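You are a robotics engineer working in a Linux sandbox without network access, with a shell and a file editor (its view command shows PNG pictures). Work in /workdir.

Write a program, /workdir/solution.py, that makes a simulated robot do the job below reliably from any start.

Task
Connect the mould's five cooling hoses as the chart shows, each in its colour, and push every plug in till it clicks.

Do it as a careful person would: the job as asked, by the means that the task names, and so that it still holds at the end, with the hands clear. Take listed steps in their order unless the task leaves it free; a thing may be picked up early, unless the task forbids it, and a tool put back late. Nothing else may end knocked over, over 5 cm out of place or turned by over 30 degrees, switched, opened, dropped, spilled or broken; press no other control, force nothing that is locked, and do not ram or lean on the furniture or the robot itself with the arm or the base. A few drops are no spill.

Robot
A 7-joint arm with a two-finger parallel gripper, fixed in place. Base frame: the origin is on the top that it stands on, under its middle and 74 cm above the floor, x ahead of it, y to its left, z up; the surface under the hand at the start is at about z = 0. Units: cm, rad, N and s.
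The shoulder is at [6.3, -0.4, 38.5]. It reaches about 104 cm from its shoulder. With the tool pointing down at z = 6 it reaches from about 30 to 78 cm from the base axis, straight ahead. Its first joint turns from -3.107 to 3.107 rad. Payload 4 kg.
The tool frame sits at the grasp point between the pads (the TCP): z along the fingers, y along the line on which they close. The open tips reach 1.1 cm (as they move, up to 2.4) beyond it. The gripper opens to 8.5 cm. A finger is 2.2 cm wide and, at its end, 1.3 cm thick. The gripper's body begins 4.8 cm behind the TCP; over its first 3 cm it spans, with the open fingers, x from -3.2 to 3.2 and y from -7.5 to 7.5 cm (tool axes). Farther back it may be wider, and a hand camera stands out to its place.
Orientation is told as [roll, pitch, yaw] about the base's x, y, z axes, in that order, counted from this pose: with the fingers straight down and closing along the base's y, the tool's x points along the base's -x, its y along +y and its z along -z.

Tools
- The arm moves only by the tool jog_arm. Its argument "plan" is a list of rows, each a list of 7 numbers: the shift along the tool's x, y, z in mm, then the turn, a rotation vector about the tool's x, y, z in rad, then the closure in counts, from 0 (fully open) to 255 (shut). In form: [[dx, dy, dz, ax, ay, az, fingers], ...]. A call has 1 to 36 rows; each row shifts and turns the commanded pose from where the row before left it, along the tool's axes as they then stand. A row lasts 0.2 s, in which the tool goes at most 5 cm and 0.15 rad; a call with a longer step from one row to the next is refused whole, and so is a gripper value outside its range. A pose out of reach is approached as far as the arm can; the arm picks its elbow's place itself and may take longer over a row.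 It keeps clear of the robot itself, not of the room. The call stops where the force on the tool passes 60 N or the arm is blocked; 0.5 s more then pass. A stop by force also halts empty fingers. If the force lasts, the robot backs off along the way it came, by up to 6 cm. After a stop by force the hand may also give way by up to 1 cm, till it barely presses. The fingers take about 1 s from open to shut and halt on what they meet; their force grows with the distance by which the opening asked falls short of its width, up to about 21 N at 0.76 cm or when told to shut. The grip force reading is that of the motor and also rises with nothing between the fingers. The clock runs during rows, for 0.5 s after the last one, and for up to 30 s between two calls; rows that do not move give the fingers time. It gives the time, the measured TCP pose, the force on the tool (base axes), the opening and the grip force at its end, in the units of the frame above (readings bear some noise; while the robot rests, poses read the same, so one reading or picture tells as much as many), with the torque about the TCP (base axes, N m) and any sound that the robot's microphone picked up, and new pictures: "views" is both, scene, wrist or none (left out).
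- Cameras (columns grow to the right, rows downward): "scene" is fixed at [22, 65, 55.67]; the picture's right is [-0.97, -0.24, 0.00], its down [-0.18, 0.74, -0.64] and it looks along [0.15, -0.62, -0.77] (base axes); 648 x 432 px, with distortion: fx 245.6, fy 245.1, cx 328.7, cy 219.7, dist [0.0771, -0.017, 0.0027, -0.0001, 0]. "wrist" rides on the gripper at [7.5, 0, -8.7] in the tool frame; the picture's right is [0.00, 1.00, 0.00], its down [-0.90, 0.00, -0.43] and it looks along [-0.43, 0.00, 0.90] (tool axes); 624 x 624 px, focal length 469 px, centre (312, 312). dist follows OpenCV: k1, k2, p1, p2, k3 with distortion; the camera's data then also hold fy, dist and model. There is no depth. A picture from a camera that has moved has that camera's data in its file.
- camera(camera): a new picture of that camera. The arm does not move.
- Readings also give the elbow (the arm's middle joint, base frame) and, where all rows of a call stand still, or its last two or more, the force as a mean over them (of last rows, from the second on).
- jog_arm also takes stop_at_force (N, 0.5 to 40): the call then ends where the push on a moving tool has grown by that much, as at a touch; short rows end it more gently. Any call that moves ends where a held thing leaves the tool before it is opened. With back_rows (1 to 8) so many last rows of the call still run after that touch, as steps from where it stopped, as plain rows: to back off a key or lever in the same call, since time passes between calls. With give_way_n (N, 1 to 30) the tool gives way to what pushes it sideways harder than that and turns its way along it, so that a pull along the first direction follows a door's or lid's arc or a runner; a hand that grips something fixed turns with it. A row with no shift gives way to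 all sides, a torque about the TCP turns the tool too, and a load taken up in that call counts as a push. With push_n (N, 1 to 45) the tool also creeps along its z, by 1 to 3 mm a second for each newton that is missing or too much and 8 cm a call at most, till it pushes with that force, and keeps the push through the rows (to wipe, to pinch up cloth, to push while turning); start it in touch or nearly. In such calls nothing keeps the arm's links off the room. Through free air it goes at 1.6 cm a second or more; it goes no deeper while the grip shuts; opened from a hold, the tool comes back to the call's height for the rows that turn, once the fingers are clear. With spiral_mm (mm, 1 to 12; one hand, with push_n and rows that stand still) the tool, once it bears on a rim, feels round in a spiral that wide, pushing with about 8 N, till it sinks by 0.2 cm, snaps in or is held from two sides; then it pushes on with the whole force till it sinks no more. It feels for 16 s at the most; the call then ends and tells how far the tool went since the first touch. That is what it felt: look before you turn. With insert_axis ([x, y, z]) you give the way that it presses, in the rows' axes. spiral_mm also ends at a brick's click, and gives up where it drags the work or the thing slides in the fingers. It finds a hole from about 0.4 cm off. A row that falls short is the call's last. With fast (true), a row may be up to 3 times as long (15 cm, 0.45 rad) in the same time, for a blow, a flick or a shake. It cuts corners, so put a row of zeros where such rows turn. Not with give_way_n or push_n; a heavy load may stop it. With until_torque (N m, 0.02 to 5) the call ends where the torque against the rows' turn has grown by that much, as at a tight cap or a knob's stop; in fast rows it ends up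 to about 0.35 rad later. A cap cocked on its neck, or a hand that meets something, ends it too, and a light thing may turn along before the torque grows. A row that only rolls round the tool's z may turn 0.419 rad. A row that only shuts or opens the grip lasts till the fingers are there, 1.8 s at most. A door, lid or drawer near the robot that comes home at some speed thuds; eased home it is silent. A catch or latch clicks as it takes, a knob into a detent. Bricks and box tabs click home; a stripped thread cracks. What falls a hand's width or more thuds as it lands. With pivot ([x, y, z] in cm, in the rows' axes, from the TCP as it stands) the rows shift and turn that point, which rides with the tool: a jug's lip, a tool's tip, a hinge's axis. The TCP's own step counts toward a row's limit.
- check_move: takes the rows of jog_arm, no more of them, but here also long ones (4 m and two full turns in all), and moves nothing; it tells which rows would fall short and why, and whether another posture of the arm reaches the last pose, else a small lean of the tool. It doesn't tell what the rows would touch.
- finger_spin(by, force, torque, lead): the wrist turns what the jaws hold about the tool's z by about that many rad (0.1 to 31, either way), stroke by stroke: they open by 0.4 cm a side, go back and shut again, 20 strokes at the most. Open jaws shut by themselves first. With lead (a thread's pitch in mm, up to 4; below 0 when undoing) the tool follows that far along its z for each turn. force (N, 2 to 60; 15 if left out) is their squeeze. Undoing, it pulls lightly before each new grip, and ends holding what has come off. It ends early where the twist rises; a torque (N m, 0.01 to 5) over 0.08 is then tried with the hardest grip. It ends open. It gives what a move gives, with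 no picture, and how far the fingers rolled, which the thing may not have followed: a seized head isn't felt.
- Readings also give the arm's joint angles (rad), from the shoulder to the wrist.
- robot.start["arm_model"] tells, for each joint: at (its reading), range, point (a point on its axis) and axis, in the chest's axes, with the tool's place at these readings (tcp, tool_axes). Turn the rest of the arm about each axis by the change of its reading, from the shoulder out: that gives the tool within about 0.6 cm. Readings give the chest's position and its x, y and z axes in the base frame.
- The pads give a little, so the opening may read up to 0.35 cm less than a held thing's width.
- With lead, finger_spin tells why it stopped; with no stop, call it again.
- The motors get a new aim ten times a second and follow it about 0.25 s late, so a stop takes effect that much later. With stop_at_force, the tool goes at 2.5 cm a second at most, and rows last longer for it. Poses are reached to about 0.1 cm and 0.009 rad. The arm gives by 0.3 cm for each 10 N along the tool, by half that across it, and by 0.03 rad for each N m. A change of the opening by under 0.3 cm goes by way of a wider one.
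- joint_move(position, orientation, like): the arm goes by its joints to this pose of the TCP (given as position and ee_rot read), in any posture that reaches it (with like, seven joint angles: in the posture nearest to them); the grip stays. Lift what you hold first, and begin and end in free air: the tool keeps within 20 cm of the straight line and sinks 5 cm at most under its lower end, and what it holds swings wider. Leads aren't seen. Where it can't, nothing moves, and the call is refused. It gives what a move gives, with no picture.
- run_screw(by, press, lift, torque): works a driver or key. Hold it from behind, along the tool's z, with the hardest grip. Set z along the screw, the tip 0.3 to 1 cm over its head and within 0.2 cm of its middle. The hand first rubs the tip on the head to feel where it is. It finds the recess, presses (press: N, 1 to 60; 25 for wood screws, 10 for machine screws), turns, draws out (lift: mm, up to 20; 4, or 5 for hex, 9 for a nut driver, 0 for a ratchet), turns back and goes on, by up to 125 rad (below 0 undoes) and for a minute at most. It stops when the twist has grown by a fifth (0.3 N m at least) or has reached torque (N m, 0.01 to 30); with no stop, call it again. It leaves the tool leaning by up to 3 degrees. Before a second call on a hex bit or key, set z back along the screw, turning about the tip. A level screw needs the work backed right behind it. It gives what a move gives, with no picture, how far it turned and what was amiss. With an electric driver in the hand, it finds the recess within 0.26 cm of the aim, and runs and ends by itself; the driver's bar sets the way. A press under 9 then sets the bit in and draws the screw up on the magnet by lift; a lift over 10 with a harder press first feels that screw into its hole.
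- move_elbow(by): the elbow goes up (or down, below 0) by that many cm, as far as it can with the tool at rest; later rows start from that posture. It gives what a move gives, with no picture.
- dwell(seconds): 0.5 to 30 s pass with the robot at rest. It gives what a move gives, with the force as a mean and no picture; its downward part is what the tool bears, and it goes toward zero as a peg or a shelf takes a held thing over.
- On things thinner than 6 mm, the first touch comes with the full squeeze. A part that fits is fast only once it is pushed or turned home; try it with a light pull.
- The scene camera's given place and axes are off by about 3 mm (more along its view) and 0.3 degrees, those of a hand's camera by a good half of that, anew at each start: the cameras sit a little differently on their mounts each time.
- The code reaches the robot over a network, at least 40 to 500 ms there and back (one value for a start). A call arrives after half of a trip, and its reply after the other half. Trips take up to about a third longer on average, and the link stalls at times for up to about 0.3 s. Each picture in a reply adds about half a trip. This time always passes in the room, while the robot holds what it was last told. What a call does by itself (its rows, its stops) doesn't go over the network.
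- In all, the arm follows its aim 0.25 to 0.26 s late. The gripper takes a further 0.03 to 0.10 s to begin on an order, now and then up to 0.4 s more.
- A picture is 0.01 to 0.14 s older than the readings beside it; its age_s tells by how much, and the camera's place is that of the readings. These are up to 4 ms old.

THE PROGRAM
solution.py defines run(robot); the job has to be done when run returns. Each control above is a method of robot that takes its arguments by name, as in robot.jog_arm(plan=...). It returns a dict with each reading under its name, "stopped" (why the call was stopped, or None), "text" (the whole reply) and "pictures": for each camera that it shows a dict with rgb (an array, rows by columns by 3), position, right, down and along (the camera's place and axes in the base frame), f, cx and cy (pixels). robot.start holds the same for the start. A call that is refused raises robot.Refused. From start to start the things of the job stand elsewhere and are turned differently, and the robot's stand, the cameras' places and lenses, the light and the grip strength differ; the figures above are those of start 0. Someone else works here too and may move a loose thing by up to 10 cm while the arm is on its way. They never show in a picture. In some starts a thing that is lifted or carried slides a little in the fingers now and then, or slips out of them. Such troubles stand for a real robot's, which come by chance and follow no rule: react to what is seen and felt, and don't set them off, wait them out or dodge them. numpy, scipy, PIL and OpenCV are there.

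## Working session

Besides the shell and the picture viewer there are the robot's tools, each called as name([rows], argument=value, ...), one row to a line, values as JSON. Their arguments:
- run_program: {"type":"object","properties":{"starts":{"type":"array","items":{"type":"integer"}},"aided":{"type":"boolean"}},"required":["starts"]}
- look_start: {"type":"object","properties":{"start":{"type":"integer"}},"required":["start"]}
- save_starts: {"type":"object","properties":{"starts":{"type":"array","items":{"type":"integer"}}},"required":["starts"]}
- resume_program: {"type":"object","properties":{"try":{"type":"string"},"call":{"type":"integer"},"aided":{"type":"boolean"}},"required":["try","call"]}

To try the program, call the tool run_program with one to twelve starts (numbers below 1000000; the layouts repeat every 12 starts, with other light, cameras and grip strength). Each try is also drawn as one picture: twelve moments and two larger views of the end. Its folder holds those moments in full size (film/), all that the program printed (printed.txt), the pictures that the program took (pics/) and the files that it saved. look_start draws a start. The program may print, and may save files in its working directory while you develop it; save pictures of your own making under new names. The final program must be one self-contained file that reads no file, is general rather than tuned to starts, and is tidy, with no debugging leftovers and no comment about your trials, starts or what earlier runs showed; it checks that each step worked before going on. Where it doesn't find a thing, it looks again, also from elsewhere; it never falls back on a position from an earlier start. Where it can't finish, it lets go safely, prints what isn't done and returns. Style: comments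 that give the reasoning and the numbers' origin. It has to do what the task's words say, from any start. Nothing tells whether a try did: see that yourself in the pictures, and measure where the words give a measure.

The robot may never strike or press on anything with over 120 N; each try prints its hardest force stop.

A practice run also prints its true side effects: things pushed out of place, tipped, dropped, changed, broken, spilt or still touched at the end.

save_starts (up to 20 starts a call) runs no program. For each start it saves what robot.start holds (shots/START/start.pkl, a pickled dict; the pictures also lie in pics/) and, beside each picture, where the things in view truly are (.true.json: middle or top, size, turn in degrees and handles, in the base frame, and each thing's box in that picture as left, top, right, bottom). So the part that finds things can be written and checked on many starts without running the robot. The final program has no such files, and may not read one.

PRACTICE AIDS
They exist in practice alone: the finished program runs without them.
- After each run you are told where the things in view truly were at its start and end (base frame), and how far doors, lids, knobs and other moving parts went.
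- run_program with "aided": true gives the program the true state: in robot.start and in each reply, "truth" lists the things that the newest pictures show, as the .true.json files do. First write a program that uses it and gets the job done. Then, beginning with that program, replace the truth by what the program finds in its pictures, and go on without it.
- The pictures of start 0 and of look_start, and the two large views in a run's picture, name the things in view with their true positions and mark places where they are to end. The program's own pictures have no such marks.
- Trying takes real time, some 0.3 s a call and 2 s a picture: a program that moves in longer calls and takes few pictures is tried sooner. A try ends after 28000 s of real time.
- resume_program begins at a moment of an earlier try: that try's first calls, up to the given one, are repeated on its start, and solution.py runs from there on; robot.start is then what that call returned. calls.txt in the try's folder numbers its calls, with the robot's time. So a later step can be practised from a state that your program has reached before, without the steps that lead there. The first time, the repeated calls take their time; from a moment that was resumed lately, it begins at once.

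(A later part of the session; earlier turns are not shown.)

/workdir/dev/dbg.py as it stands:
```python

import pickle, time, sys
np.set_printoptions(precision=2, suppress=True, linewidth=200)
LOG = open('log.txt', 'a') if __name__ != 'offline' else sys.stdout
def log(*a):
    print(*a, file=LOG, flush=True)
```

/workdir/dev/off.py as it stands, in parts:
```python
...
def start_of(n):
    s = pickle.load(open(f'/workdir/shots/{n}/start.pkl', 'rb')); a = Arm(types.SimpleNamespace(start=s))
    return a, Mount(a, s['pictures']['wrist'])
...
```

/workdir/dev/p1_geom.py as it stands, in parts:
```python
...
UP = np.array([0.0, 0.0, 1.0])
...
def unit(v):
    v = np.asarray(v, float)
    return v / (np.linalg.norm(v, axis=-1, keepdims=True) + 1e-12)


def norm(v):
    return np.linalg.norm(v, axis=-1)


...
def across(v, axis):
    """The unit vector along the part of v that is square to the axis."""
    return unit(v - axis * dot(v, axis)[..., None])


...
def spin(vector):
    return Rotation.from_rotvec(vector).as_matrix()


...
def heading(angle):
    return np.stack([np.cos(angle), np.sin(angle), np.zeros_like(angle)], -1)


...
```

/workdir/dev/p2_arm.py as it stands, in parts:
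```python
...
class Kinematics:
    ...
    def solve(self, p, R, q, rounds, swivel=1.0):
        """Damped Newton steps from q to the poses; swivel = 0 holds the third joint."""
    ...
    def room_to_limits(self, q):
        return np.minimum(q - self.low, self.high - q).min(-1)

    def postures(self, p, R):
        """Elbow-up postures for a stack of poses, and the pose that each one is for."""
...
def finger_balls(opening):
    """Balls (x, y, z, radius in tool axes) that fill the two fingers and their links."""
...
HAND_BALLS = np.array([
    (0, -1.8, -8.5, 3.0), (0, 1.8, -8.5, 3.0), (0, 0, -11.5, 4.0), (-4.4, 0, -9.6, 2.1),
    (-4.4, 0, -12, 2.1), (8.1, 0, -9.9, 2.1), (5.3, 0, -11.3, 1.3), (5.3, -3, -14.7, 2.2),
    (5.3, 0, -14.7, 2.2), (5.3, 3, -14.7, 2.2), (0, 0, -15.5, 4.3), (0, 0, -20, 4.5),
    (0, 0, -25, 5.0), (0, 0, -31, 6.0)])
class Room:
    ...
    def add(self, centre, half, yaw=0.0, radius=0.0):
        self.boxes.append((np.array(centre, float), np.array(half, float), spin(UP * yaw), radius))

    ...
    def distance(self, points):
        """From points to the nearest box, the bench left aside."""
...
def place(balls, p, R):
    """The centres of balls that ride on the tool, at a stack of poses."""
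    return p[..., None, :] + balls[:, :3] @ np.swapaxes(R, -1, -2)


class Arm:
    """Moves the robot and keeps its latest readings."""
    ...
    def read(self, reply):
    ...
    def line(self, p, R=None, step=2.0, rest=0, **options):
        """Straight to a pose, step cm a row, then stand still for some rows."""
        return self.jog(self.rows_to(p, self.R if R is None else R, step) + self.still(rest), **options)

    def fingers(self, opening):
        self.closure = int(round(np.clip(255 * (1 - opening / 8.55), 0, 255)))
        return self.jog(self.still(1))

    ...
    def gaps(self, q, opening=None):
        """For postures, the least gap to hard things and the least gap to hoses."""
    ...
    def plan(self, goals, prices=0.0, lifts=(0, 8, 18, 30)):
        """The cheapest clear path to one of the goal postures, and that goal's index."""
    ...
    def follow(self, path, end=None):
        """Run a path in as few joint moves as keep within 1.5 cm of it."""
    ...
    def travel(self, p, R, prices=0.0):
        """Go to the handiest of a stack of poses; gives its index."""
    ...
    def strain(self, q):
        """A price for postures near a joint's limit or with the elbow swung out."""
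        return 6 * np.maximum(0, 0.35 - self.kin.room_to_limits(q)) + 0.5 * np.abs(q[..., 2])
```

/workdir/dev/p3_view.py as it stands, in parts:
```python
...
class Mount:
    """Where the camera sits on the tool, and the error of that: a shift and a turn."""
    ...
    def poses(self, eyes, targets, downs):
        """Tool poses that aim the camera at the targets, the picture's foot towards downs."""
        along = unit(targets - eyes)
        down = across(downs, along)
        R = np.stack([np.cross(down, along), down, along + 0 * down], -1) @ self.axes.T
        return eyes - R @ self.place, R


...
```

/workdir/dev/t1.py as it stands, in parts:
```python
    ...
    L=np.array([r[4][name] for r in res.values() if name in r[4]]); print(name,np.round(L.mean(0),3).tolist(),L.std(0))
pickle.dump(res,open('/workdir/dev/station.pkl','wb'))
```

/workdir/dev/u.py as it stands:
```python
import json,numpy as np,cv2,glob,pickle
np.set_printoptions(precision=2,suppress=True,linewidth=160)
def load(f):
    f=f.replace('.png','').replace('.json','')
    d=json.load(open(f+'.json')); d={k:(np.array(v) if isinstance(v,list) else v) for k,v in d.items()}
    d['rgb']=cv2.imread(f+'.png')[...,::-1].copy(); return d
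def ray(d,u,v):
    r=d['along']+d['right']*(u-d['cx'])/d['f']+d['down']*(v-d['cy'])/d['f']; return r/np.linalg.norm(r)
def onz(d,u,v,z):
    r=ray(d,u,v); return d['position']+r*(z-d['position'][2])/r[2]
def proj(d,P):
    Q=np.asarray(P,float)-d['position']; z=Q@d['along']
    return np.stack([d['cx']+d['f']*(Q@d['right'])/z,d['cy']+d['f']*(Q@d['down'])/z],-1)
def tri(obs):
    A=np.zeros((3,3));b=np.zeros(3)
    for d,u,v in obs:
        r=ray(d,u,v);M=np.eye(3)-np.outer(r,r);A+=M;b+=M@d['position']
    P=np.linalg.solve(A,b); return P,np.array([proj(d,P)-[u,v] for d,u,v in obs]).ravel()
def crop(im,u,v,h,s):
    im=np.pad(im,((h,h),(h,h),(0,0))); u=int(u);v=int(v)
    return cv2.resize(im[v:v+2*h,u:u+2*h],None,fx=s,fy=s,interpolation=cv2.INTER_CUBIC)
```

```bash
cd /workdir; cat dev/p3_view.py; cat dev/off.py; cat dev/e4.py
```

```text
# ---------------------------------------------------------------- pictures

def ramp(x, zero, one):
    return np.clip((x - zero) / (one - zero), 0, 1)


def lookup(image, uv):
    """Bilinear values of an image at pixel positions; 0 outside it."""
    flat = np.zeros((-(-uv[..., 0].size // 1024) * 1024, 2), np.float32)
    flat[:uv[..., 0].size] = np.clip(uv.reshape(-1, 2), -9, 9999)
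    values = cv2.remap(image, flat.reshape(-1, 1024, 2), None, cv2.INTER_LINEAR)
    return values.reshape(len(flat), -1)[:uv[..., 0].size].reshape(uv.shape[:-1] + image.shape[2:])


class View:
    """A picture of the hand camera: its place, and how much each pixel is of each colour."""

    def __init__(self, picture, mount, opening):
        self.given = (np.array(picture["position"], float), Rotation.from_matrix(
            np.column_stack([picture["right"], picture["down"], picture["along"]])).as_matrix())
        self.f = picture["f"]
        self.centre = np.array([picture["cx"], picture["cy"]]) - 0.5
        self.size = np.array(picture["rgb"].shape[1::-1])
        self.correct(mount.error)
        self.open = self.clear_of_fingers(mount, opening)
        rgb = cv2.GaussianBlur(picture["rgb"].astype(np.float32), (0, 0), 0.6) / 255
        # The bench is grey, so the weakly coloured pixels tell the cast and the exposure.
        top = rgb.max(2)
        grey = (top - rgb.min(2) < 0.22 * top) & (top > 0.2) & (top < 0.95) & (self.open > 0)
        cast = np.median(rgb[grey], axis=0) if grey.sum() > 500 else np.full(3, 0.6, np.float32)
        self.rgb = np.minimum(rgb * (cast.mean() / cast), np.maximum(rgb, cast.mean() / cast.max()))
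        r, g, b = np.moveaxis(self.rgb, -1, 0)
        top = self.rgb.max(2) + 0.04
        red = ramp((r - np.maximum(g, b)) / top, 0.22, 0.46)
        blue = ramp((b - r) / top, 0.26, 0.52)
        brass = ramp((np.minimum(r, 1.15 * g) - b) / top, 0.09, 0.26) * ramp(g / (r + 0.01), 0.5, 0.66)
        black = ramp(top / cast.mean(), 0.74, 0.5) * (1 - np.maximum(np.maximum(red, blue), brass))
        self.maps = {"red": red, "blue": blue, "black": black, "brass": brass}
        for name, image in self.maps.items():
            self.maps[name] = (image * self.open).astype(np.float32)

    def correct(self, error):
        eye, axes = self.given
        self.eye, self.axes = eye + axes @ error[:3], axes @ spin(error[3:])

    def clear_of_fingers(self, mount, opening):
        mask = np.ones(self.size[::-1], np.uint8)
        balls = np.r_[finger_balls(opening), HAND_BALLS[:2]]
        for (x, y, depth), radius in zip((balls[:, :3] - mount.place) @ mount.axes, balls[:, 3]):
            if depth > 4:
                u, v = self.centre + self.f * np.array([x, y]) / depth
                cv2.circle(mask, (int(u), int(v)), int(self.f * (radius + 0.4) / depth), 0, -1)
        return mask.astype(np.float32)

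    def depth(self, points):
        return (points - self.eye) @ self.axes[:, 2]

    def project(self, points):
        local = (points - self.eye) @ self.axes
        return self.centre + self.f * local[..., :2] / np.maximum(local[..., 2:], 1.0)

    def rays(self, uv):
        xy = (np.asarray(uv, float) - self.centre) / self.f
        return unit(np.concatenate([xy, np.ones_like(xy[..., :1])], -1) @ self.axes.T)

    def on_level(self, uv, z):
        ray = self.rays(uv)
        return self.eye + ray * (z - self.eye[2]) / np.minimum(ray[..., 2:], -0.05)

    def at(self, name, points):
        return lookup(self.maps[name], self.project(points))

    def shows(self, points):
        return lookup(self.open, self.project(points))


class Mount:
    """Where the camera sits on the tool, and the error of that: a shift and a turn."""

    def __init__(self, arm, picture):
        self.place = arm.R.T @ (np.array(picture["position"]) - arm.p)
        axes = np.column_stack([picture["right"], picture["down"], picture["along"]])
        self.axes = Rotation.from_matrix(arm.R.T @ axes).as_matrix()
        self.error = np.zeros(6)

    def poses(self, eyes, targets, downs):
        """Tool poses that aim the camera at the targets, the picture's foot towards downs."""
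        along = unit(targets - eyes)
        down = across(downs, along)
        R = np.stack([np.cross(down, along), down, along + 0 * down], -1) @ self.axes.T
        return eyes - R @ self.place, R


# ---------------------------------------------------------------- the sockets

MANIFOLD_U = -25.0  # the manifold's middle from the mould's, near enough for a first look
SOCKET_PATTERN = {**MOULD, **{k: (u + MANIFOLD_U, v, z) for k, (u, v, z) in MANIFOLD.items()}}


def block_sockets(block, pose):
    x, y, yaw = pose
    return {name: spin(UP * yaw) @ at + (x, y, 0) for name, at in block.items()}


def ring_map(view, corner, cell, cells, z):
    """How much each cell of a level grid looks like a brass disc on other ground."""
    x, y = np.meshgrid(*(corner[i] + cell * np.arange(cells) for i in (0, 1)))
    brass = view.at("brass", np.stack([x, y, np.full_like(x, z)], -1))
    k = np.arange(-math.ceil(2.4 / cell), math.ceil(2.4 / cell) + 1) * cell
    r = np.hypot(k[:, None], k)
    inner, outer = (r > 0.45) & (r < 1.0), (r > 1.7) & (r < 2.4)
    kernel = inner / inner.sum() - 1.5 * outer / outer.sum()
    return np.clip(cv2.filter2D(brass, -1, kernel.astype(np.float32)), 0, 0.6) / 0.6


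def match_pattern(view, pattern, middle, span, yaws, slack):
    """The pose at which the most sockets of a pattern lie on brass discs, and its score."""
    cell = 0.25
    cells = int(2 * (span + 32) / cell)
    corner = np.asarray(middle[:2]) - (span + 32)
    wide = np.ones((2 * int(slack / cell) + 1,) * 2, np.uint8)
    rings = {z: cv2.dilate(ring_map(view, corner, cell, cells, z), wide)
             for z in {at[2] for at in pattern.values()}}
    stride, edge, best = (2 if slack else 1), int(32 / cell), (-1.0, None)
    for yaw in yaws:
        total = 0.0
        for name, at in block_sockets(pattern, (0, 0, yaw)).items():
            i, j = np.round(at[:2] / cell).astype(int) + edge
            ring = rings[pattern[name][2]]
            total = total + ring[j:j + cells - 2 * edge:stride, i:i + cells - 2 * edge:stride]
        row, column = np.unravel_index(total.argmax(), total.shape)
        if total.max() > best[0]:
            best = (total.max(), (*(corner + cell * (edge + stride * np.array([column, row]))), yaw))
    return best[1], best[0] / len(pattern)


def sight_station(view):
    """Rough poses of the mould and the manifold in a picture from above, and a score of 0 to 1."""
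    middle = view.on_level(view.centre, 9.0)
    pose, score = match_pattern(view, SOCKET_PATTERN, middle, 45, np.radians(np.arange(0, 360, 2)), 0.5)
    yaws = pose[2] + np.radians(np.arange(-8, 8.1, 1))
    mould = match_pattern(view, MOULD, pose, 2, yaws, 0)[0]
    manifold = match_pattern(view, MANIFOLD, pose[:2] + MANIFOLD_U * heading(pose[2])[:2], 3, yaws, 0)[0]
    return mould, manifold, score


def find_bore(view, guess, span):
    """The pixel at the middle of a socket's bore, or None where it isn't plainly seen.

    Seen square on, a bore mirrors the lamp; only those that show dark are used."""
    rim = heading(np.linspace(0, 2 * math.pi, 24, endpoint=False))
    if view.shows(guess + 1.3 * rim).min() < 0.9:
        return None
    k = np.linspace(-span, span, 2 * int(span / 0.05) + 1)
    centres = guess + np.stack(np.meshgrid(k, k, [0.0]), -1).reshape(-1, 1, 3)
    inside, outside = (lookup(view.rgb[..., 0], view.project(centres + r * rim)) for r in (0.25, 0.62))
    best = (np.percentile(outside, 15, axis=1) - np.percentile(inside, 85, axis=1)).argmax()
    dark, light, middle = np.median(inside[best]), np.percentile(outside[best], 15), centres[best, 0]
    if light < 1.4 * dark + 0.05 or view.at("brass", middle + 0.7 * rim).mean() < 0.35:
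        return None
    # Along each spoke, the edge is where the bore has turned half as light as its surround.
    radii = np.linspace(0.2, 0.62, 22)
    for _ in range(2):
        spokes = lookup(view.rgb[..., 0], view.project(middle + radii[:, None, None] * rim))
        level = (spokes - dark) / np.maximum(spokes[-4:].mean(0) - dark, 0.05)
        edge = radii[0] + (radii[1] - radii[0]) * ramp(level, 0.7, 0.3).sum(0)
        middle = middle + 2 * (edge[:, None] * rim).mean(0)
    return view.project(middle) if edge.std() < 0.05 and abs(edge.mean() - BORE_RADIUS) < 0.1 else None


def calibrate(views, mould, manifold):
    """Fit the camera's mounting error and both blocks' poses to the bores in all views.

    Gives the error, the poses, and the number of bores in each view that fit."""
    def sockets(x):
        found = {**block_sockets(MOULD, x[6:9]), **block_sockets(MANIFOLD, x[9:12])}
        return {name: at + UP * x[12] for name, at in found.items()}

    def misses(x, marks):
        for view in views:
            view.correct(x[:6])
        at = sockets(x)
        return np.array([views[i].project(at[name]) - uv for i, name, uv in marks]).reshape(-1, 2)

    # The mount is said to be off by about 0.2 cm and 0.003 rad; that holds what the views leave free.
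    spread = np.r_[[0.25] * 3, [0.005] * 3, [99] * 6, 0.15]
    x = first = np.r_[np.zeros(6), mould, manifold, 0.0]
    for span in (1.0, 0.4):
        marks = [(i, name, uv) for i, view in enumerate(views) for name, at in sockets(x).items()
                 for uv in [find_bore(view, at, span)] if uv is not None]
        x = least_squares(lambda y: np.r_[misses(y, marks).ravel() / 0.5, (y - first) / spread], x,
                          loss="soft_l1", x_scale=np.minimum(spread, 0.1)).x
        off = norm(misses(x, marks))
    fitting = [(i, name) for (i, name, _), miss in zip(marks, off) if miss < 2.0]
    log('calibrate', len(marks), len(fitting), 'rms %.2f' % np.sqrt(np.mean(np.minimum(off, 2) ** 2)), 'err', x[:3], x[3:6] * 1000, 'dz %.2f' % x[12])
    calibrate.marks = marks
    return x[:6], x[6:9], x[9:12], sockets(x), fitting

import glob, os, json, types
__name__ = 'offline'
for f in ['p1_geom.py', 'dbg.py'] + sorted(glob.glob('/workdir/dev/p[2-9]*.py')):
    exec(compile(open(os.path.join('/workdir/dev', f)).read(), f, 'exec'))
def loadpic(f):
    f = f.replace('.png', '').replace('.json', '')
    d = json.load(open(f + '.json')); d = {k: (np.array(v) if isinstance(v, list) else v) for k, v in d.items()}
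    d['rgb'] = cv2.imread(f + '.png')[..., ::-1].copy(); return d
def start_of(n):
    s = pickle.load(open(f'/workdir/shots/{n}/start.pkl', 'rb')); a = Arm(types.SimpleNamespace(start=s))
    return a, Mount(a, s['pictures']['wrist'])
def survey_dir(n): return glob.glob(f'/workdir/runs/00[89]_start{n}')[0]
def survey_pics(n): return [loadpic(f) for f in sorted(glob.glob(survey_dir(n) + '/pics/*wrist.png'))[1:]]
def save(name, ims, cols):
    ims = list(ims)
    while len(ims) % cols: ims.append(np.zeros_like(ims[0]))
    cv2.imwrite('/workdir/v/' + name, np.vstack([np.hstack(ims[i:i + cols]) for i in range(0, len(ims), cols)])[..., ::-1])
def look(a, mount, eye, target, rolls):
    z = unit(np.asarray(target, float) - eye); down = across(heading(np.asarray(rolls, float)), z)
    R = np.stack([np.cross(down, z), down, np.broadcast_to(z, down.shape)], -1) @ mount[1].T
    p = eye - R @ mount[0]
    t = time.process_time()
    try: a.travel(p, R)
    except Stuck as e: log('stuck', eye, e); return
    log('look', eye, a.q, 'cpu %.2f' % (time.process_time() - t))
    return a.robot.camera(camera='wrist')
def run(robot):
    a = Arm(robot); pic = robot.start['pictures']['wrist']
    mount = a.R.T @ (pic['position'] - a.p), Rotation.from_matrix(a.R.T @ np.column_stack([pic['right'], pic['down'], pic['along']])).as_matrix()
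    T = robot.start['truth']; H = [t for t in T if t['name'].endswith(' hose')]
    ends = np.array([[t['corners'][0], t['corners'][2] if t['corners'][0] == t['corners'][1] or t['corners'][0] == t['corners'][3] else t['corners'][1]] for t in H])
    d = unit(ends[:, 0] - ends[:, 1]); d *= np.sign(dot(d, ends.mean(1)))[:, None]; u = unit(np.median(d, 0) * [1, 1, 0]); v = np.cross(UP, u)
    b = np.array([t['centre'] for t in H if 'black' in t['name']][0]) * [1, 1, 0]; c = b - 9 * v
    yaw = math.atan2(u[1], u[0]); az = math.atan2(a.p[1], a.p[0])
    a.line(a.p + [0, 0, 8], step=4)
    a.room.add(c + 40 * u - 25 * v + 13 * UP, (45, 22, 14), yaw); a.room.add(c + 10 * u + 5 * UP, (30, 9, 6), yaw)
    R = []
    R.append(look(a, mount, heading(az) * 45 + 68 * UP, heading(az) * 45, az + math.pi + np.array([0, .4, -.4])))
    allr = yaw + np.arange(4) * math.pi / 2
    for du, dv in ((-8, 4), (-8, 22), (20, 22), (20, 4)):
        e = c + du * u + dv * v + 52 * UP
        R.append(look(a, mount, e, c + (du * 1.0) * u + (13 + (dv - 13) * 0.2) * v, [yaw, yaw + math.pi]))
    for du, dv, r in ((8, 0, 0), (0, 14, -1), (-8, 3, 2), (0, 4, 1)):
        R.append(look(a, mount, c + du * u + dv * v + 42 * UP, c + 9 * UP, yaw + r * math.pi / 2 + np.array([0, .4, -.4])))
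    pickle.dump([r['truth'] for r in R if r], open('truth.pkl', 'wb'))
```

```bash
cd /workdir; cat dev/base0.py | head -120; cat dev/e3.py; ls v | tail -30; ls runs; python3 -c "
import pickle
t=pickle.load(open('runs/008_start0/truth.pkl','rb'))
for x in t[0]: print(x)
"
```

```text
import math, time, pickle, os
import numpy as np, cv2
from scipy.spatial.transform import Rotation as Rot
np.set_printoptions(precision=2, suppress=True, linewidth=160)
R_DOWN = np.diag([-1.0, 1.0, -1.0])
UP = np.array([0, 0, 1.0])
def unit(v):
    v = np.asarray(v, float); return v / (np.linalg.norm(v) + 1e-12)
def rot_of(r): return Rot.from_euler('xyz', r['ee_rot']).as_matrix() @ R_DOWN
def euler_of(R): return Rot.from_matrix(R @ R_DOWN).as_euler('xyz')
def frame(z, x):
    z = unit(z); x = unit(np.asarray(x, float) - z * np.dot(x, z))
    return np.column_stack([x, np.cross(z, x), z])
class Arm:
    def __init__(s, robot):
        s.robot = robot; s.grip = 0; s.take(robot.start)
        pic = robot.start['pictures']['wrist']
        s.cam_p = s.R.T @ (np.array(pic['position']) - s.p)
        s.cam_R = s.R.T @ np.column_stack([pic['right'], pic['down'], pic['along']])
    def take(s, r):
        s.r = r; s.p = np.array(r['position'], float); s.R = rot_of(r); s.q = np.array(r['joint angles'])
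        return r
    def rows(s, poses, step=4.0, turn=0.12):
        p, R = s.p, s.R; out = []
        for p1, R1 in poses:
            p1 = np.asarray(p1, float)
            w = Rot.from_matrix(R.T @ R1).as_rotvec()
            n = max(1, int(math.ceil(max(np.linalg.norm(p1 - p) / step, np.linalg.norm(w) / turn))))
            dR = Rot.from_rotvec(w / n).as_matrix(); dp = (p1 - p) / n
            for _ in range(n):
                out.append([*(10 * R.T @ dp), *(w / n), s.grip]); R = R @ dR
            p = p1
        return [[float(v) for v in r] for r in out]
    def go(s, p, R=None, step=4.0, turn=0.12, **kw):
        R = s.R if R is None else R
        rows = s.rows([(p, R)], step, turn)
        while len(rows) > 36:
            s.take(s.robot.jog_arm(plan=rows[:36])); rows = s.rows([(p, R)], step, turn)
        r = s.take(s.robot.jog_arm(plan=rows, **kw))
        print('go', np.asarray(p, float), 'err', s.p - p, 'rot %.3f' % np.linalg.norm(Rot.from_matrix(s.R.T @ R).as_rotvec()), 'F', r['wrist_force'], 'T', r['ft_torque'], 'op', r['opening'], r['stopped'], 'q', s.q, 't', r['time'], r.get('sound', ''))
        return r
    def fingers(s, c, **kw):
        s.grip = c
        r = s.take(s.robot.jog_arm(plan=[[0, 0, 0, 0, 0, 0, c]], **kw))
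        print('fingers', c, r['opening'], r['grip_force'], r['wrist_force'], r['stopped'])
        return r
    def cam_pose(s, eye, target, down):
        z = unit(np.asarray(target, float) - eye); y = unit(np.asarray(down, float) - z * np.dot(down, z))
        R = np.column_stack([np.cross(y, z), y, z]) @ s.cam_R.T
        R = Rot.from_matrix(R).as_matrix()
        return np.asarray(eye, float) - R @ s.cam_p, R
    def snap(s, name='wrist'):
        r = s.robot.camera(camera=name)
        return r['pictures'][name]
def plugs_true(r):
    return [t for t in r.get('truth', []) if t['name'] == 'hose plug']
def near_true(a, P=None):
    P = a.p if P is None else P
    T = plugs_true(a.r)
    if not T: print('  no truth'); return
    t = min(T, key=lambda t: np.linalg.norm(np.array(t['centre']) - P))
    print('  true plug', t['centre'], 'tilt', t['tilt'], 'yaw', t['yaw'], t['foot_top_z'], 'in tool', a.R.T @ (np.array(t['centre']) - a.p))
def grasp_pose(c, d, th, s_corner=2.2, drop=0.62):
    d = unit(d); n = unit(-UP - d * np.dot(-UP, d))
    z = d * math.sin(th) + n * math.cos(th); x = d * math.cos(th) - n * math.sin(th)
    R = frame(z, x)
    corner = np.asarray(c, float) + d * (s_corner - 2.7) + n * drop
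    return corner - R @ np.array([-1.1, 0, 2.35]), R
def upright(th, az):
    # plug points down, fingers point along the horizontal unit vector az
    d = -UP; n = unit(az)
    return frame(d * math.sin(th) + n * math.cos(th), d * math.cos(th) - n * math.sin(th))
def run(robot):
    robot.start['pictures']
    s0 = pickle.load(open('/workdir/shots/0/start.pkl', 'rb')) if False else None
    a = Arm(robot); print(robot.start.keys()); a.kin = k = Kin(robot.start); th = math.radians(45); a.grip = 255
    tip = np.array([1.70, 0, 4.31])
    R2 = upright(th, [0, -1, 0])
    S = np.array([50.7, 8.13, 10.05])
    p = S + [0, 12, 12] - R2 @ tip
    Q = k.postures(p, R2); print(Q)
    q = min(Q, key=lambda q: np.abs(q - a.q).sum())
    q0 = a.q.copy(); p0 = a.p.copy()
    for t in (0.25, 0.5, 0.75, 1.0):
        qi = q0 + (q - q0) * t; pi, Ri = k.fk(qi)[:2]; print('joint path tcp', pi)
        pi = p0 + (p - p0) * t
        qi, n = k.ik(pi, Ri, qi)
        print(n, short(jmove(a, pi, Ri, qi)))
    a.go(S + [0, 0, 4] - R2 @ tip, R2, step=2, views='both'); near_true(a)
    a.go(S + [0, 0, 0.5] - R2 @ tip, R2, step=1, views='both'); near_true(a)
    for i in range(9):
        r = a.take(robot.jog_arm(plan=a.rows([(S + [0, 0, 0.1 - 0.3 * i] - R2 @ tip, R2)]) + [[0, 0, 0, 0, 0, 0, 255]] * 3, views='wrist'))
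        print(i, 'tip', a.p + a.R @ tip - S, short(r)); near_true(a)
        if r['wrist_force'][2] > 30: break
m.png
scenes0.png
scenes1.png
wrists0.png
wrists1.png
002_start1
003_start0
004_start0
005_start0
006_start0
007_start0
008_start0
008_start8
009_start1
009_start10
009_start11
009_start2
009_start3
009_start4
009_start5
009_start6
009_start7
009_start9
{'name': 'blue hose', 'centre': [38.4, 35.4, 0.8], 'corners': [[59.1, 36.8, 0.8], [18.5, 29.6, 1.6], [18.5, 29.6, 1.6], [59.1, 36.8, 0.8]], 'top_z': 1.6}
{'name': 'hose plug', 'centre': [61.6, 36.7, 0.8], 'size': [1.5, 1.8, 5.4], 'yaw': 137.0, 'tilt': 90, 'foot_top_z': [0.0, 1.5]}
{'name': 'hose plug', 'centre': [16.4, 28.3, 1.5], 'size': [1.5, 1.8, 5.4], 'yaw': -86.0, 'tilt': 87, 'foot_top_z': [0.5, 2.5]}
{'name': 'red hose', 'centre': [34.2, 33.9, 0.5], 'corners': [[9.4, 36.5, 0.8], [9.4, 36.5, 0.8], [59.2, 33.0, 0.8], [59.2, 33.0, 0.8]], 'top_z': 0.8}
{'name': 'hose plug', 'centre': [61.7, 32.8, 0.8], 'size': [1.5, 1.8, 5.4], 'yaw': 160.0, 'tilt': 90, 'foot_top_z': [0.0, 1.5]}
{'name': 'hose plug', 'centre': [6.9, 36.7, 0.8], 'size': [1.5, 1.8, 5.4], 'yaw': 174.0, 'tilt': 90, 'foot_top_z': [0.0, 1.5]}
{'name': 'blue hose', 'centre': [31.4, 28.6, 0.5], 'corners': [[52.4, 28.8, 0.8], [10.4, 28.8, 0.8], [10.4, 28.8, 0.8], [52.4, 28.8, 0.8]], 'top_z': 0.8}
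{'name': 'hose plug', 'centre': [54.9, 28.8, 0.8], 'size': [1.5, 1.8, 5.4], 'yaw': 7.0, 'tilt': 90, 'foot_top_z': [0.0, 1.5]}
{'name': 'hose plug', 'centre': [7.9, 28.9, 0.8], 'size': [1.5, 1.8, 5.4], 'yaw': -7.0, 'tilt': 90, 'foot_top_z': [0.0, 1.5]}
{'name': 'black hose', 'centre': [36.4, 19.0, 0.5], 'corners': [[23.4, 19.9, 0.8], [23.4, 19.9, 0.8], [49.4, 18.6, 0.8], [49.4, 18.6, 0.8]], 'top_z': 0.8}
{'name': 'hose plug', 'centre': [51.9, 18.6, 0.8], 'size': [1.5, 1.8, 5.4], 'yaw': 5.0, 'tilt': 90, 'foot_top_z': [0.0, 1.5]}
{'name': 'hose plug', 'centre': [20.9, 20.1, 0.8], 'size': [1.5, 1.8, 5.4], 'yaw': -5.0, 'tilt': 90, 'foot_top_z': [0.0, 1.5]}
{'name': 'red hose', 'centre': [40.8, 21.1, 0.5], 'corners': [[16.0, 23.9, 0.8], [16.0, 23.9, 0.8], [65.7, 18.2, 0.8], [65.7, 18.2, 0.8]], 'top_z': 0.8}
{'name': 'hose plug', 'centre': [68.2, 17.8, 0.8], 'size': [1.5, 1.8, 5.4], 'yaw': 143.0, 'tilt': 90, 'foot_top_z': [0.0, 1.5]}
{'name': 'hose plug', 'centre': [13.5, 24.3, 0.8], 'size': [1.5, 1.8, 5.4], 'yaw': 180.0, 'tilt': 90, 'foot_top_z': [0.0, 1.5]}
```

View /workdir/start0/pics/000_scene.png

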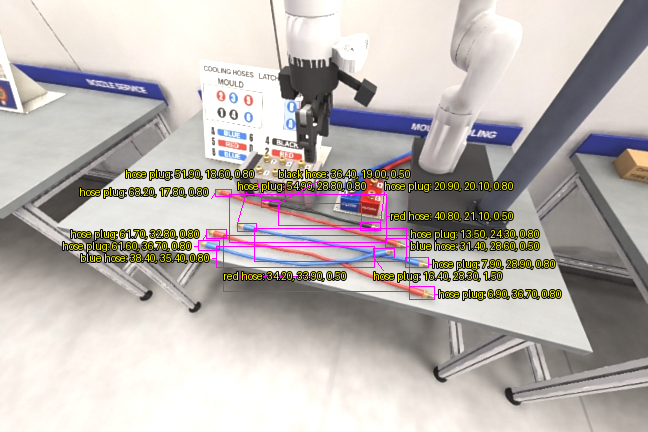

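View /workdir/v/m.png

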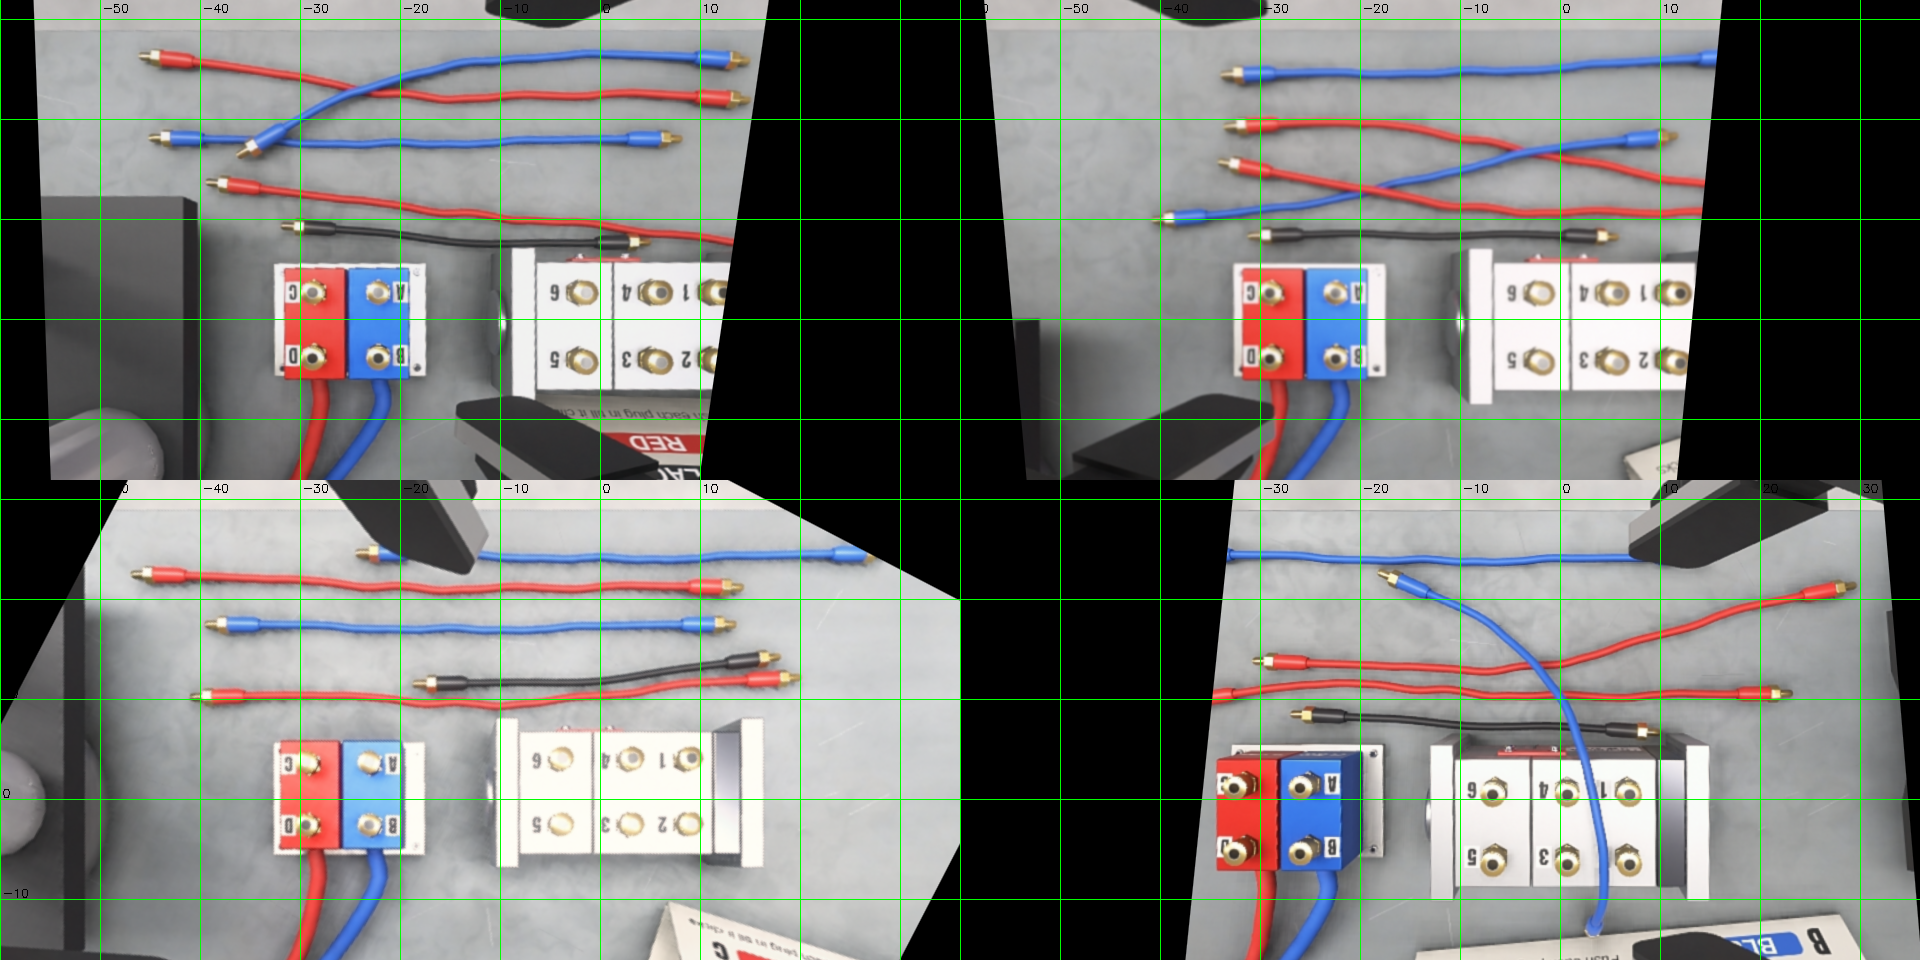

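```bash
cd /workdir; cat dev/t3.py; cat dev/t2.py; ls runs/009_start1 runs/009_start1/pics; cat runs/009_start1/calls.txt | head -30
```

```text
exec(open('/workdir/dev/off.py').read())
res=pickle.load(open('station.pkl','rb')); ims=[]
for n,k,z in ((0,0,0),(2,1,0),(10,0,0),(11,1,0)):
    a,m=start_of(n); P=survey_pics(n); m.error=res[n][0]; mo=res[n][1]; v=View(P[k],m,8.5); Rm=spin(UP*mo[2])
    U,W=np.meshgrid(np.arange(-60,36,.1),np.arange(-16,32,.1)[::-1]); pts=np.stack([U,W,U*0+z],-1)@Rm.T+np.r_[mo[:2],0]
    im=(np.clip(lookup(v.rgb,v.project(pts)),0,1)*255).astype(np.uint8).copy()
    for x in range(-60,36,10): cv2.line(im,(10*(x+60),0),(10*(x+60),480),(0,255,0)); cv2.putText(im,str(x),(10*(x+60)+2,12),0,.4,(0,0,0))
    for y in range(-10,32,10): cv2.line(im,(0,319-10*y),(960,319-10*y),(0,255,0)); cv2.putText(im,str(y),(2,317-10*y),0,.4,(0,0,0))
    ims.append(im)
save('m.png',ims,2)
for n in range(12):
    mo=res[n][1]; Rm=spin(UP*mo[2]); T=json.load(open(f'../shots/{n}/pics/000_scene.true.json'))['things']
    L=np.array([Rm.T@(t['centre']-np.r_[mo[:2],0]) for t in T if t['name']=='hose plug']); print(n,'u',L[:,0].min().round(),L[:,0].max().round(),'v',L[:,1].min().round(1),L[:,1].max().round(1))
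from u import tri,load
P='../runs/003_start0/pics/'; d={k:load(P+f'{k:03d}_wrist') for k in (2,7,9)}
a,m=start_of(0); v=View(d[2],m,8.5)
for uv,z in (((334,62),10),((12,62),10),((334,77),6.8),((206,257),.6),((292,257),.6),((292,142),.6),((468,300),0)): print(uv,v.on_level(uv,z))
exec(open('/workdir/dev/off.py').read())
res=pickle.load(open('station.pkl','rb')); ims=[]
for n,ks in ((1,(0,4,6)),(2,(5,7)),(3,(5,6,7)),(8,(4,5)),(9,(5,)),(6,(5,))):
    a,m=start_of(n); P=survey_pics(n); sock=res[n][3]
    for k in ks:
        v=View(P[k],m,8.5)
        for name,at in sock.items():
            g=np.linspace(-1.8,1.8,150); pts=at+np.stack(np.meshgrid(g,g,[0.0]),-1)[:,:,0]
            im=(np.clip(lookup(v.rgb,v.project(pts)),0,1)*255).astype(np.uint8).copy()
            uv=find_bore(v,at,1.0)
            if uv is not None:
                c=(v.on_level(uv,at[2])-at)[:2]/3.6*149+74.5; cv2.circle(im,(int(c[0]*16),int(c[1]*16)),int(.42/3.6*149*16),(255,0,255),1,cv2.LINE_AA,4)
            cv2.putText(im,f'{n}.{k}{name}',(2,12),0,.4,(0,255,0)); ims.append(im)
save('m.png',ims,10)
runs/009_start1:
calls.txt
film
film.png
pics
printed.txt
solution.py
truth.pkl

runs/009_start1/pics:
000_scene.json
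000_scene.png
000_wrist.json
000_wrist.png
006_wrist.json
006_wrist.png
009_wrist.json
009_wrist.png
011_wrist.json
011_wrist.png
014_wrist.json
014_wrist.png
016_wrist.json
016_wrist.png
020_wrist.json
020_wrist.png
024_wrist.json
024_wrist.png
1 1.3 s jog_arm
2 4.4 s joint_move
3 7.4 s joint_move
4 8.9 s joint_move
5 9.2 s camera
6 13.0 s joint_move
7 13.3 s camera
8 16.9 s joint_move
9 17.2 s camera
10 19.7 s joint_move
11 20.0 s camera
12 24.2 s joint_move
13 24.5 s camera
14 27.7 s joint_move
15 29.8 s joint_move
16 30.1 s camera
17 34.4 s joint_move
18 37.4 s joint_move
19 37.7 s camera
```

```bash
cd /workdir; python3 -c "
exec(open('/workdir/dev/off.py').read())
res=pickle.load(open('dev/station.pkl','rb'))
a,m=start_of(0); print(a.kin.low,a.kin.high)
for n in range(12):
    mo=res[n][1]; Rm=spin(UP*mo[2]); T=json.load(open(f'shots/{n}/pics/000_scene.true.json'))['things']
    f=lambda p:Rm.T@(p-np.r_[mo[:2],0])
    print(n,'robot',f(np.zeros(3))[:2].round(),end=' | ')
    for t in T:
        if t['name'].endswith(' hose'):
            c=np.unique(np.array(t['corners']),axis=0); e=sorted([f(x) for x in c],key=lambda x:x[0]); print(t['name'][:3],*[tuple(int(round(v)) for v in x[:2]) for x in e],end=' ')
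    print()
"; grep -n "heard" -r runs/007_start0/printed.txt | head -3; sed -n 1,12p runs/007_start0/printed.txt | cut -c1-600
```

```text
[-3.05 -2.2  -3.05  0.03 -3.05 -2.04 -3.05] [3.05 2.2  3.05 2.53 3.05 2.04 3.05]
0 robot [-50. -11.] | blu (-32, 19) (9, 26) red (-41, 26) (9, 22) blu (-40, 18) (2, 18) bla (-27, 9) (-1, 8) red (-34, 13) (16, 7) 
1 robot [-60.  -6.] | blu (-19, 25) (23, 19) red (-40, 11) (7, 26) blu (-26, 18) (16, 26) bla (-20, 9) (5, 11) red (-36, 17) (14, 12) 
2 robot [-60. -21.] | blu (-29, 24) (13, 26) red (-28, 19) (21, 12) blu (-35, 10) (6, 18) bla (-26, 8) (0, 8) red (-29, 15) (21, 10) 
3 robot [-65.  14.] | blu (-35, 26) (7, 26) red (-28, 22) (22, 20) blu (-38, 9) (4, 7) bla (-18, 7) (7, 11) red (-27, 12) (23, 14) 
4 robot [-65.  -6.] | blu (-29, 24) (13, 24) red (-40, 20) (10, 20) blu (-26, 17) (16, 9) bla (-19, 9) (6, 12) red (-33, 12) (17, 15) 
5 robot [-60.   9.] | blu (-28, 24) (14, 25) red (-32, 8) (17, 18) blu (-21, 17) (19, 7) bla (-16, 7) (10, 9) red (-29, 14) (20, 12) 
6 robot [-55.  -1.] | blu (-32, 23) (10, 25) red (-40, 21) (10, 21) blu (-34, 17) (8, 17) bla (-22, 17) (3, 10) red (-31, 11) (19, 15) 
7 robot [-65.  -6.] | blu (-24, 24) (18, 23) red (-43, 14) (6, 9) blu (-35, 19) (7, 15) bla (-26, 9) (0, 9) red (-39, 9) (11, 14) 
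8 robot [-55.  -1.] | blu (-21, 24) (21, 19) red (-41, 20) (8, 24) blu (-40, 14) (2, 17) bla (-26, 10) (0, 7) red (-39, 6) (11, 12) 
9 robot [-65.   4.] | blu (-20, 23) (22, 26) red (-42, 23) (8, 21) blu (-35, 8) (7, 17) bla (-13, 9) (13, 5) red (-34, 15) (16, 19) 
10 robot [-60.  -1.] | blu (-19, 24) (23, 24) red (-41, 22) (9, 21) blu (-34, 17) (8, 17) bla (-14, 11) (12, 13) red (-36, 10) (14, 12) 
11 robot [45. 14.] | blu (-33, 24) (9, 24) red (-32, 11) (18, 11) blu (-13, 21) (3, -10) bla (-21, 8) (5, 7) red (-25, 14) (24, 20) 
29:5 tip [-0.07  0.07 -1.35] time: 42.7 | position: [50.65, 10.07, 12.94] | ee_rot: [-0.004, -0.791, -1.571] | wrist_force: [-12.4, 1.0, 16.7] | mean force: [-12.37, 1.35, 17.1] | ft_torque: [-0.3, 0.3, -0.23] | opening: 1.54 | grip_force: 20.9 | heard: snap
dict_keys(['stopped', 'text', 'time', 'position', 'ee_rot', 'wrist_force', 'ft_torque', 'opening', 'grip_force', 'joint angles', 'elbow', "joints allow a turn about the tool's z of", 'chest position', 'chest axes', 'truth', 'pictures', 'arm_model'])
[array([0.79, 0.96, 0.04, 1.08, 0.51, 1.68, 0.72]), array([ 0.77,  0.97, -0.02,  1.07, -2.6 , -1.7 , -2.45])]
joint path tcp [49.77 50.44 19.06]
jm [50.57 27.06 22.1 ] err [-0.01 -0.05 -0.01] rot 0.002 like [-0.3   0.8  -0.89  2.26 -0.32 -0.43  0.6 ] got [-0.3   0.81 -0.9   2.26 -0.34 -0.43  0.62] None 21.1
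0.0017115806637475342 time: 21.1 | position: [50.56, 27.01, 22.09] | ee_rot: [-0.382, 0.723, -2.829] | wrist_force: [-0.1, 1.1, -0.7] | ft_torque: [0.02, -0.01, 0.02] | opening: 1.48 | grip_force: 20.2
joint path tcp [42.78 55.54 15.49]
jm [50.62 25.37 23.5 ] err [ 0.02 -0.03  0.  ] rot 0.006 like [-0.33  0.77 -0.75  1.82 -0.23  0.53  1.07] got [-0.34  0.77 -0.77  1.82 -0.2   0.53  1.05] None 24.7
0.00011568227394459384 time: 24.7 | position: [50.63, 25.34, 23.5] | ee_rot: [-0.29, 0.574, -2.124] | wrist_force: [0.5, 0.7, 0.0] | ft_torque: [0.01, -0.02, -0.02] | opening: 1.48 | grip_force: 21.1
joint path tcp [43.29 41.17 12.23]
jm [50.66 23.67 24.9 ] err [0.   0.03 0.04] rot 0.002 like [ 0.3   0.7  -0.24  1.4   0.08  1.16  1.03] got [ 0.29  0.7  -0.26  1.4   0.09  1.17  1.02] None 27.3
0.0004108687037593026 time: 27.3 | position: [50.66, 23.7, 24.94] | ee_rot: [-0.133, 0.021, -1.587] | wrist_force: [0.0, 0.8, -0.4] | ft_torque: [0.0, -0.02, 0.0] | opening: 1.48 | grip_force: 20.4
joint path tcp [50.7  21.98 26.3 ]
```

```bash
cd /workdir/dev; cat > e5.py <<'EOF'

class Plug:
    def __init__(self, back, axis):
        self.back, self.axis = np.asarray(back, float), unit(axis)
    def at(self, s):
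        return self.back + np.multiply.outer(s, self.axis)

CORNER = np.array([-1.1, 0.0, 2.35])
PRE = 2.6
def hold_axes(axis, inward, lean):
    c, s = np.cos(lean)[..., None], np.sin(lean)[..., None]
    x, z = axis * c - inward * s, axis * s + inward * c
    return np.stack([x, np.cross(z, x), z], -1)
def holds(plug):
    roll, lean = (g.ravel() for g in np.meshgrid(np.radians(np.arange(0, 360, 15)), np.radians([45, 35, 55, 25])))
    below = across(-UP + [1e-3, 0, 0], plug.axis)
    inward = below * np.cos(roll)[:, None] + np.cross(plug.axis, below) * np.sin(roll)[:, None]
    R = hold_axes(plug.axis, inward, lean)
    s = np.minimum(2.2, 3.8 - 2.2 * np.cos(lean))
    p = plug.at(s) - R @ CORNER
    tips = np.array([(x, y * (PRE / 2 + 1.3), CORNER[2], 0) for x in (-1.1, 1.1) for y in (-1, 1)])
    low = place(tips, p, R)[..., 2].min(1) - 0.13
    depth = np.minimum(1.0, low / np.maximum(-inward[:, 2], 1e-3))
    price = 5 * np.maximum(0, 0.62 - depth) + 1.5 * np.abs(lean - math.radians(45))
    ok = depth > 0.4
    return (p + inward * depth[:, None])[ok], R[ok], price[ok], lean[ok]

def true_hoses(T):
    out = []
    for i, t in enumerate(T):
        if t['name'].endswith(' hose'):
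            ends = np.unique(np.array(t['corners']), axis=0); pl = []
            for e in ends:
                c = [np.array(x['centre']) for x in T if x['name'] == 'hose plug']
                c = [x for x in c if abs(norm(x - e) - 2.5) < 0.25]
                if c: pl.append(Plug(c[0] - 2.7 * unit(c[0] - e), c[0] - e))
            out.append((t['name'].split()[0], np.array(t['centre']), pl))
    return out

def run(robot):
    a = Arm(robot); mount = Mount(a, robot.start['pictures']['wrist'])
    n = int(re.search(r'start(\d+)', os.getcwd()).group(1)) % 12
    err, mo, ma, sock = STATION[n]; sock = {k: np.array(v) for k, v in sock.items()}
    Rm = spin(UP * mo[2]); o = np.r_[mo[:2], 0]; W = lambda *x: o + Rm @ np.array(x, float); L = lambda p: Rm.T @ (p - o)
    a.room.add(W(0.7, 0, 4.15), (11.7, 6.2, 4.15), mo[2]); a.room.add(W(0, 0, 5), (6.6, 3.9, 5.3), mo[2])
    a.room.add(W(-25, 0, 2.9), (5.8, 5.1, 2.9), mo[2]); a.room.add(W(-25, 0, 3.9), (3.9, 3.9, 3.9), mo[2])
    a.room.add(W(15, -25, 14), (30, 18, 15), mo[2]); a.room.add(W(0, -60, 50), (150, 15, 60), mo[2])
    a.line(a.p + [0, 0, 8], step=4)
    rec = []
    def look(eye, target):
        rolls = mo[2] + np.arange(8) * math.pi / 4
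        try: a.travel(*mount.poses(np.tile(eye, (8, 1)), target, heading(rolls)))
        except Stuck as e: log('stuck', e); return None
        r = robot.camera(camera='wrist'); rec.append(r['truth']); return r['truth']
    def survey(u0):
        found = []
        for eye, tg in (((u0 - 10, 6, 56), (u0, 10, 0)), ((u0 - 12, 32, 45), (u0, 6, 6)), ((u0 + 14, 32, 45), (u0, 6, 6)), ((u0 + 12, 6, 54), (u0, 10, 0))):
            T = look(W(*eye), W(*tg))
            if T: found += true_hoses(T)
        robot.camera(camera='scene')
        return found
    def plug_in(plug, name):
        S = sock[name]
        p, R, price, lean = holds(plug)
        q, own = a.kin.postures(p, R)
        hard = a.gaps(q, PRE)[0]
        balls = np.r_[finger_balls(PRE), HAND_BALLS]
        hard = (a.room.distance(place(balls, p[own], R[own])) - balls[:, 3]).min(1)
        floor = (place(balls, p[own], R[own])[..., 2] - balls[:, 3]).min(1)
        ok = (hard > 0.2) & (floor > 0) & (a.kin.room_to_limits(q) > 0.12)
        log('holds', len(p), len(q), ok.sum(), 'plug', L(plug.back), Rm.T @ plug.axis)
        if not ok.any(): return False
        q, own = q[ok], own[ok]
        tip = np.einsum('nij,ni->nj', R[own], plug.at(5.4) - p[own])
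        best = None
        for th in np.unique(lean[own]):
            az = np.radians(np.arange(-45, 46, 15)); Ri = hold_axes(-UP, heading(mo[2] - math.pi / 2 + az), np.full(len(az), th))
            sel = np.flatnonzero(lean[own] == th)
            qi, oi = a.kin.postures(S - Ri @ tip[sel[0]], Ri)
            if not len(qi): continue
            cost = (price[own[sel]] + a.strain(q[sel]))[:, None] + 0.6 * norm(q[sel, None] - qi) + a.strain(qi) + 2 * np.abs(az[oi])
            i, j = np.unravel_index(cost.argmin(), cost.shape)
            if best is None or cost[i, j] < best[0]: best = (cost[i, j], sel[i], qi[j], Ri[oi[j]], az[oi[j]], th)
        c, i, qi, Ri, az, th = best; pg, Rg, tip = p[own[i]], R[own[i]], tip[i]
        log('grasp cost %.2f' % c, 'lean', math.degrees(th), 'az', math.degrees(az), q[i], qi)
        def go(p, R, q):
            g, ok = a.kin.solve(p[None], R[None], q[None], 15); path, _ = a.plan(g); a.follow(path, (p, R))
        a.fingers(PRE)
        go(pg - 7 * Rg[:, 2], Rg, q[i]); rec.append(robot.camera(camera='wrist')['truth'])
        a.line(pg, Rg, step=1.5, rest=1, stop_at_force=10); log(' at grasp', a.p - pg, a.force, a.stopped)
        a.fingers(0); log(' opening', a.opening)
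        a.line(a.p + UP * max(2, 14 - a.p[2]) + Rm @ [0, max(0, 14 - L(a.p)[1]), 0], step=2, views='both')
        inward = unit(Ri[:, 2] * [1, 1, 0])
        go(S + 4 * UP - 8 * inward - Ri @ tip, Ri, qi)
        a.line(S + 3 * UP - Ri @ tip, Ri, step=2)
        r = a.line(S + 0.7 * UP - Ri @ tip, Ri, step=1, rest=2, views='both'); rec.append(r['truth'])
        c = [np.array(t['centre']) for t in r['truth'] if t['name'] == 'hose plug']; c = min(c, key=lambda x: norm(x - a.p))
        log(' over socket: true centre off', Rm.T @ (c - S - 3.4 * UP), 'F', a.force, 'op', a.opening)
        r = a.line(S - 1.9 * UP - Ri @ tip, Ri, step=0.3, rest=2, stop_at_force=25, views='wrist'); rec.append(r['truth'])
        log(' pushed', a.p + a.R @ tip - S, a.force, a.heard, a.stopped)
        a.line(a.p + 0.7 * UP, step=0.2, rest=2, stop_at_force=5); log(' pulled', a.p + a.R @ tip - S, a.force, a.heard, a.stopped)
        a.fingers(3.0); a.line(a.p - 7 * a.R[:, 2], step=2, views='both')
        a.room.add(S + 2 * UP, (0, 0, 1.5), radius=0.85)
        return True
    used = []
    for colour, s1, s2 in ORDER:
        H = [h for h in survey(-12) if h[0] == colour and len(h[2]) == 2 and all(pl.back[2] < 4 for pl in h[2])]
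        H.sort(key=lambda h: L(h[1])[1]); h = H[0]
        pl = sorted(h[2], key=lambda x: L(x.back)[0])
        if L(sock[s1])[0] > L(sock[s2])[0]: pl = pl[::-1]
        log('==', colour, s1, s2)
        if not plug_in(pl[0], s1): continue
        H = [h for h in survey(L(sock[s1])[0] + (15 if s1.isalpha() else -15 if colour != 'black' else 0)) if len(h[2]) == 2 and any(norm(x.at(4) - sock[s1]) < 1 for x in h[2])]
        if not H: log('lost'); continue
        log(' hose centre', L(H[-1][1]))
        plug_in(max(H[-1][2], key=lambda x: norm(x.at(4) - sock[s1])), s2)
    survey(-10)
    pickle.dump(rec, open('truth.pkl', 'wb'))
EOF
python3 - <<'EOF'
import pickle
r=pickle.load(open('/workdir/dev/station.pkl','rb'))
S={n:(list(map(float,v[0])),list(map(float,v[1])),list(map(float,v[2])),{k:[round(float(x),3) for x in p] for k,p in v[3].items()}) for n,v in (r.items() if isinstance(r,dict) else enumerate(r))}
open('/workdir/dev/st.py','w').write('import re, os\nSTATION = '+repr(S)+'\n')
EOF
echo "ORDER=[('blue','B','3'),('red','D','5'),('red','C','2'),('blue','A','6'),('black','1','4')]" > o.py
cat p1_geom.py dbg.py p2_arm.py p3_view.py st.py o.py e5.py > ../solution.py
```

```text
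(no output)
```

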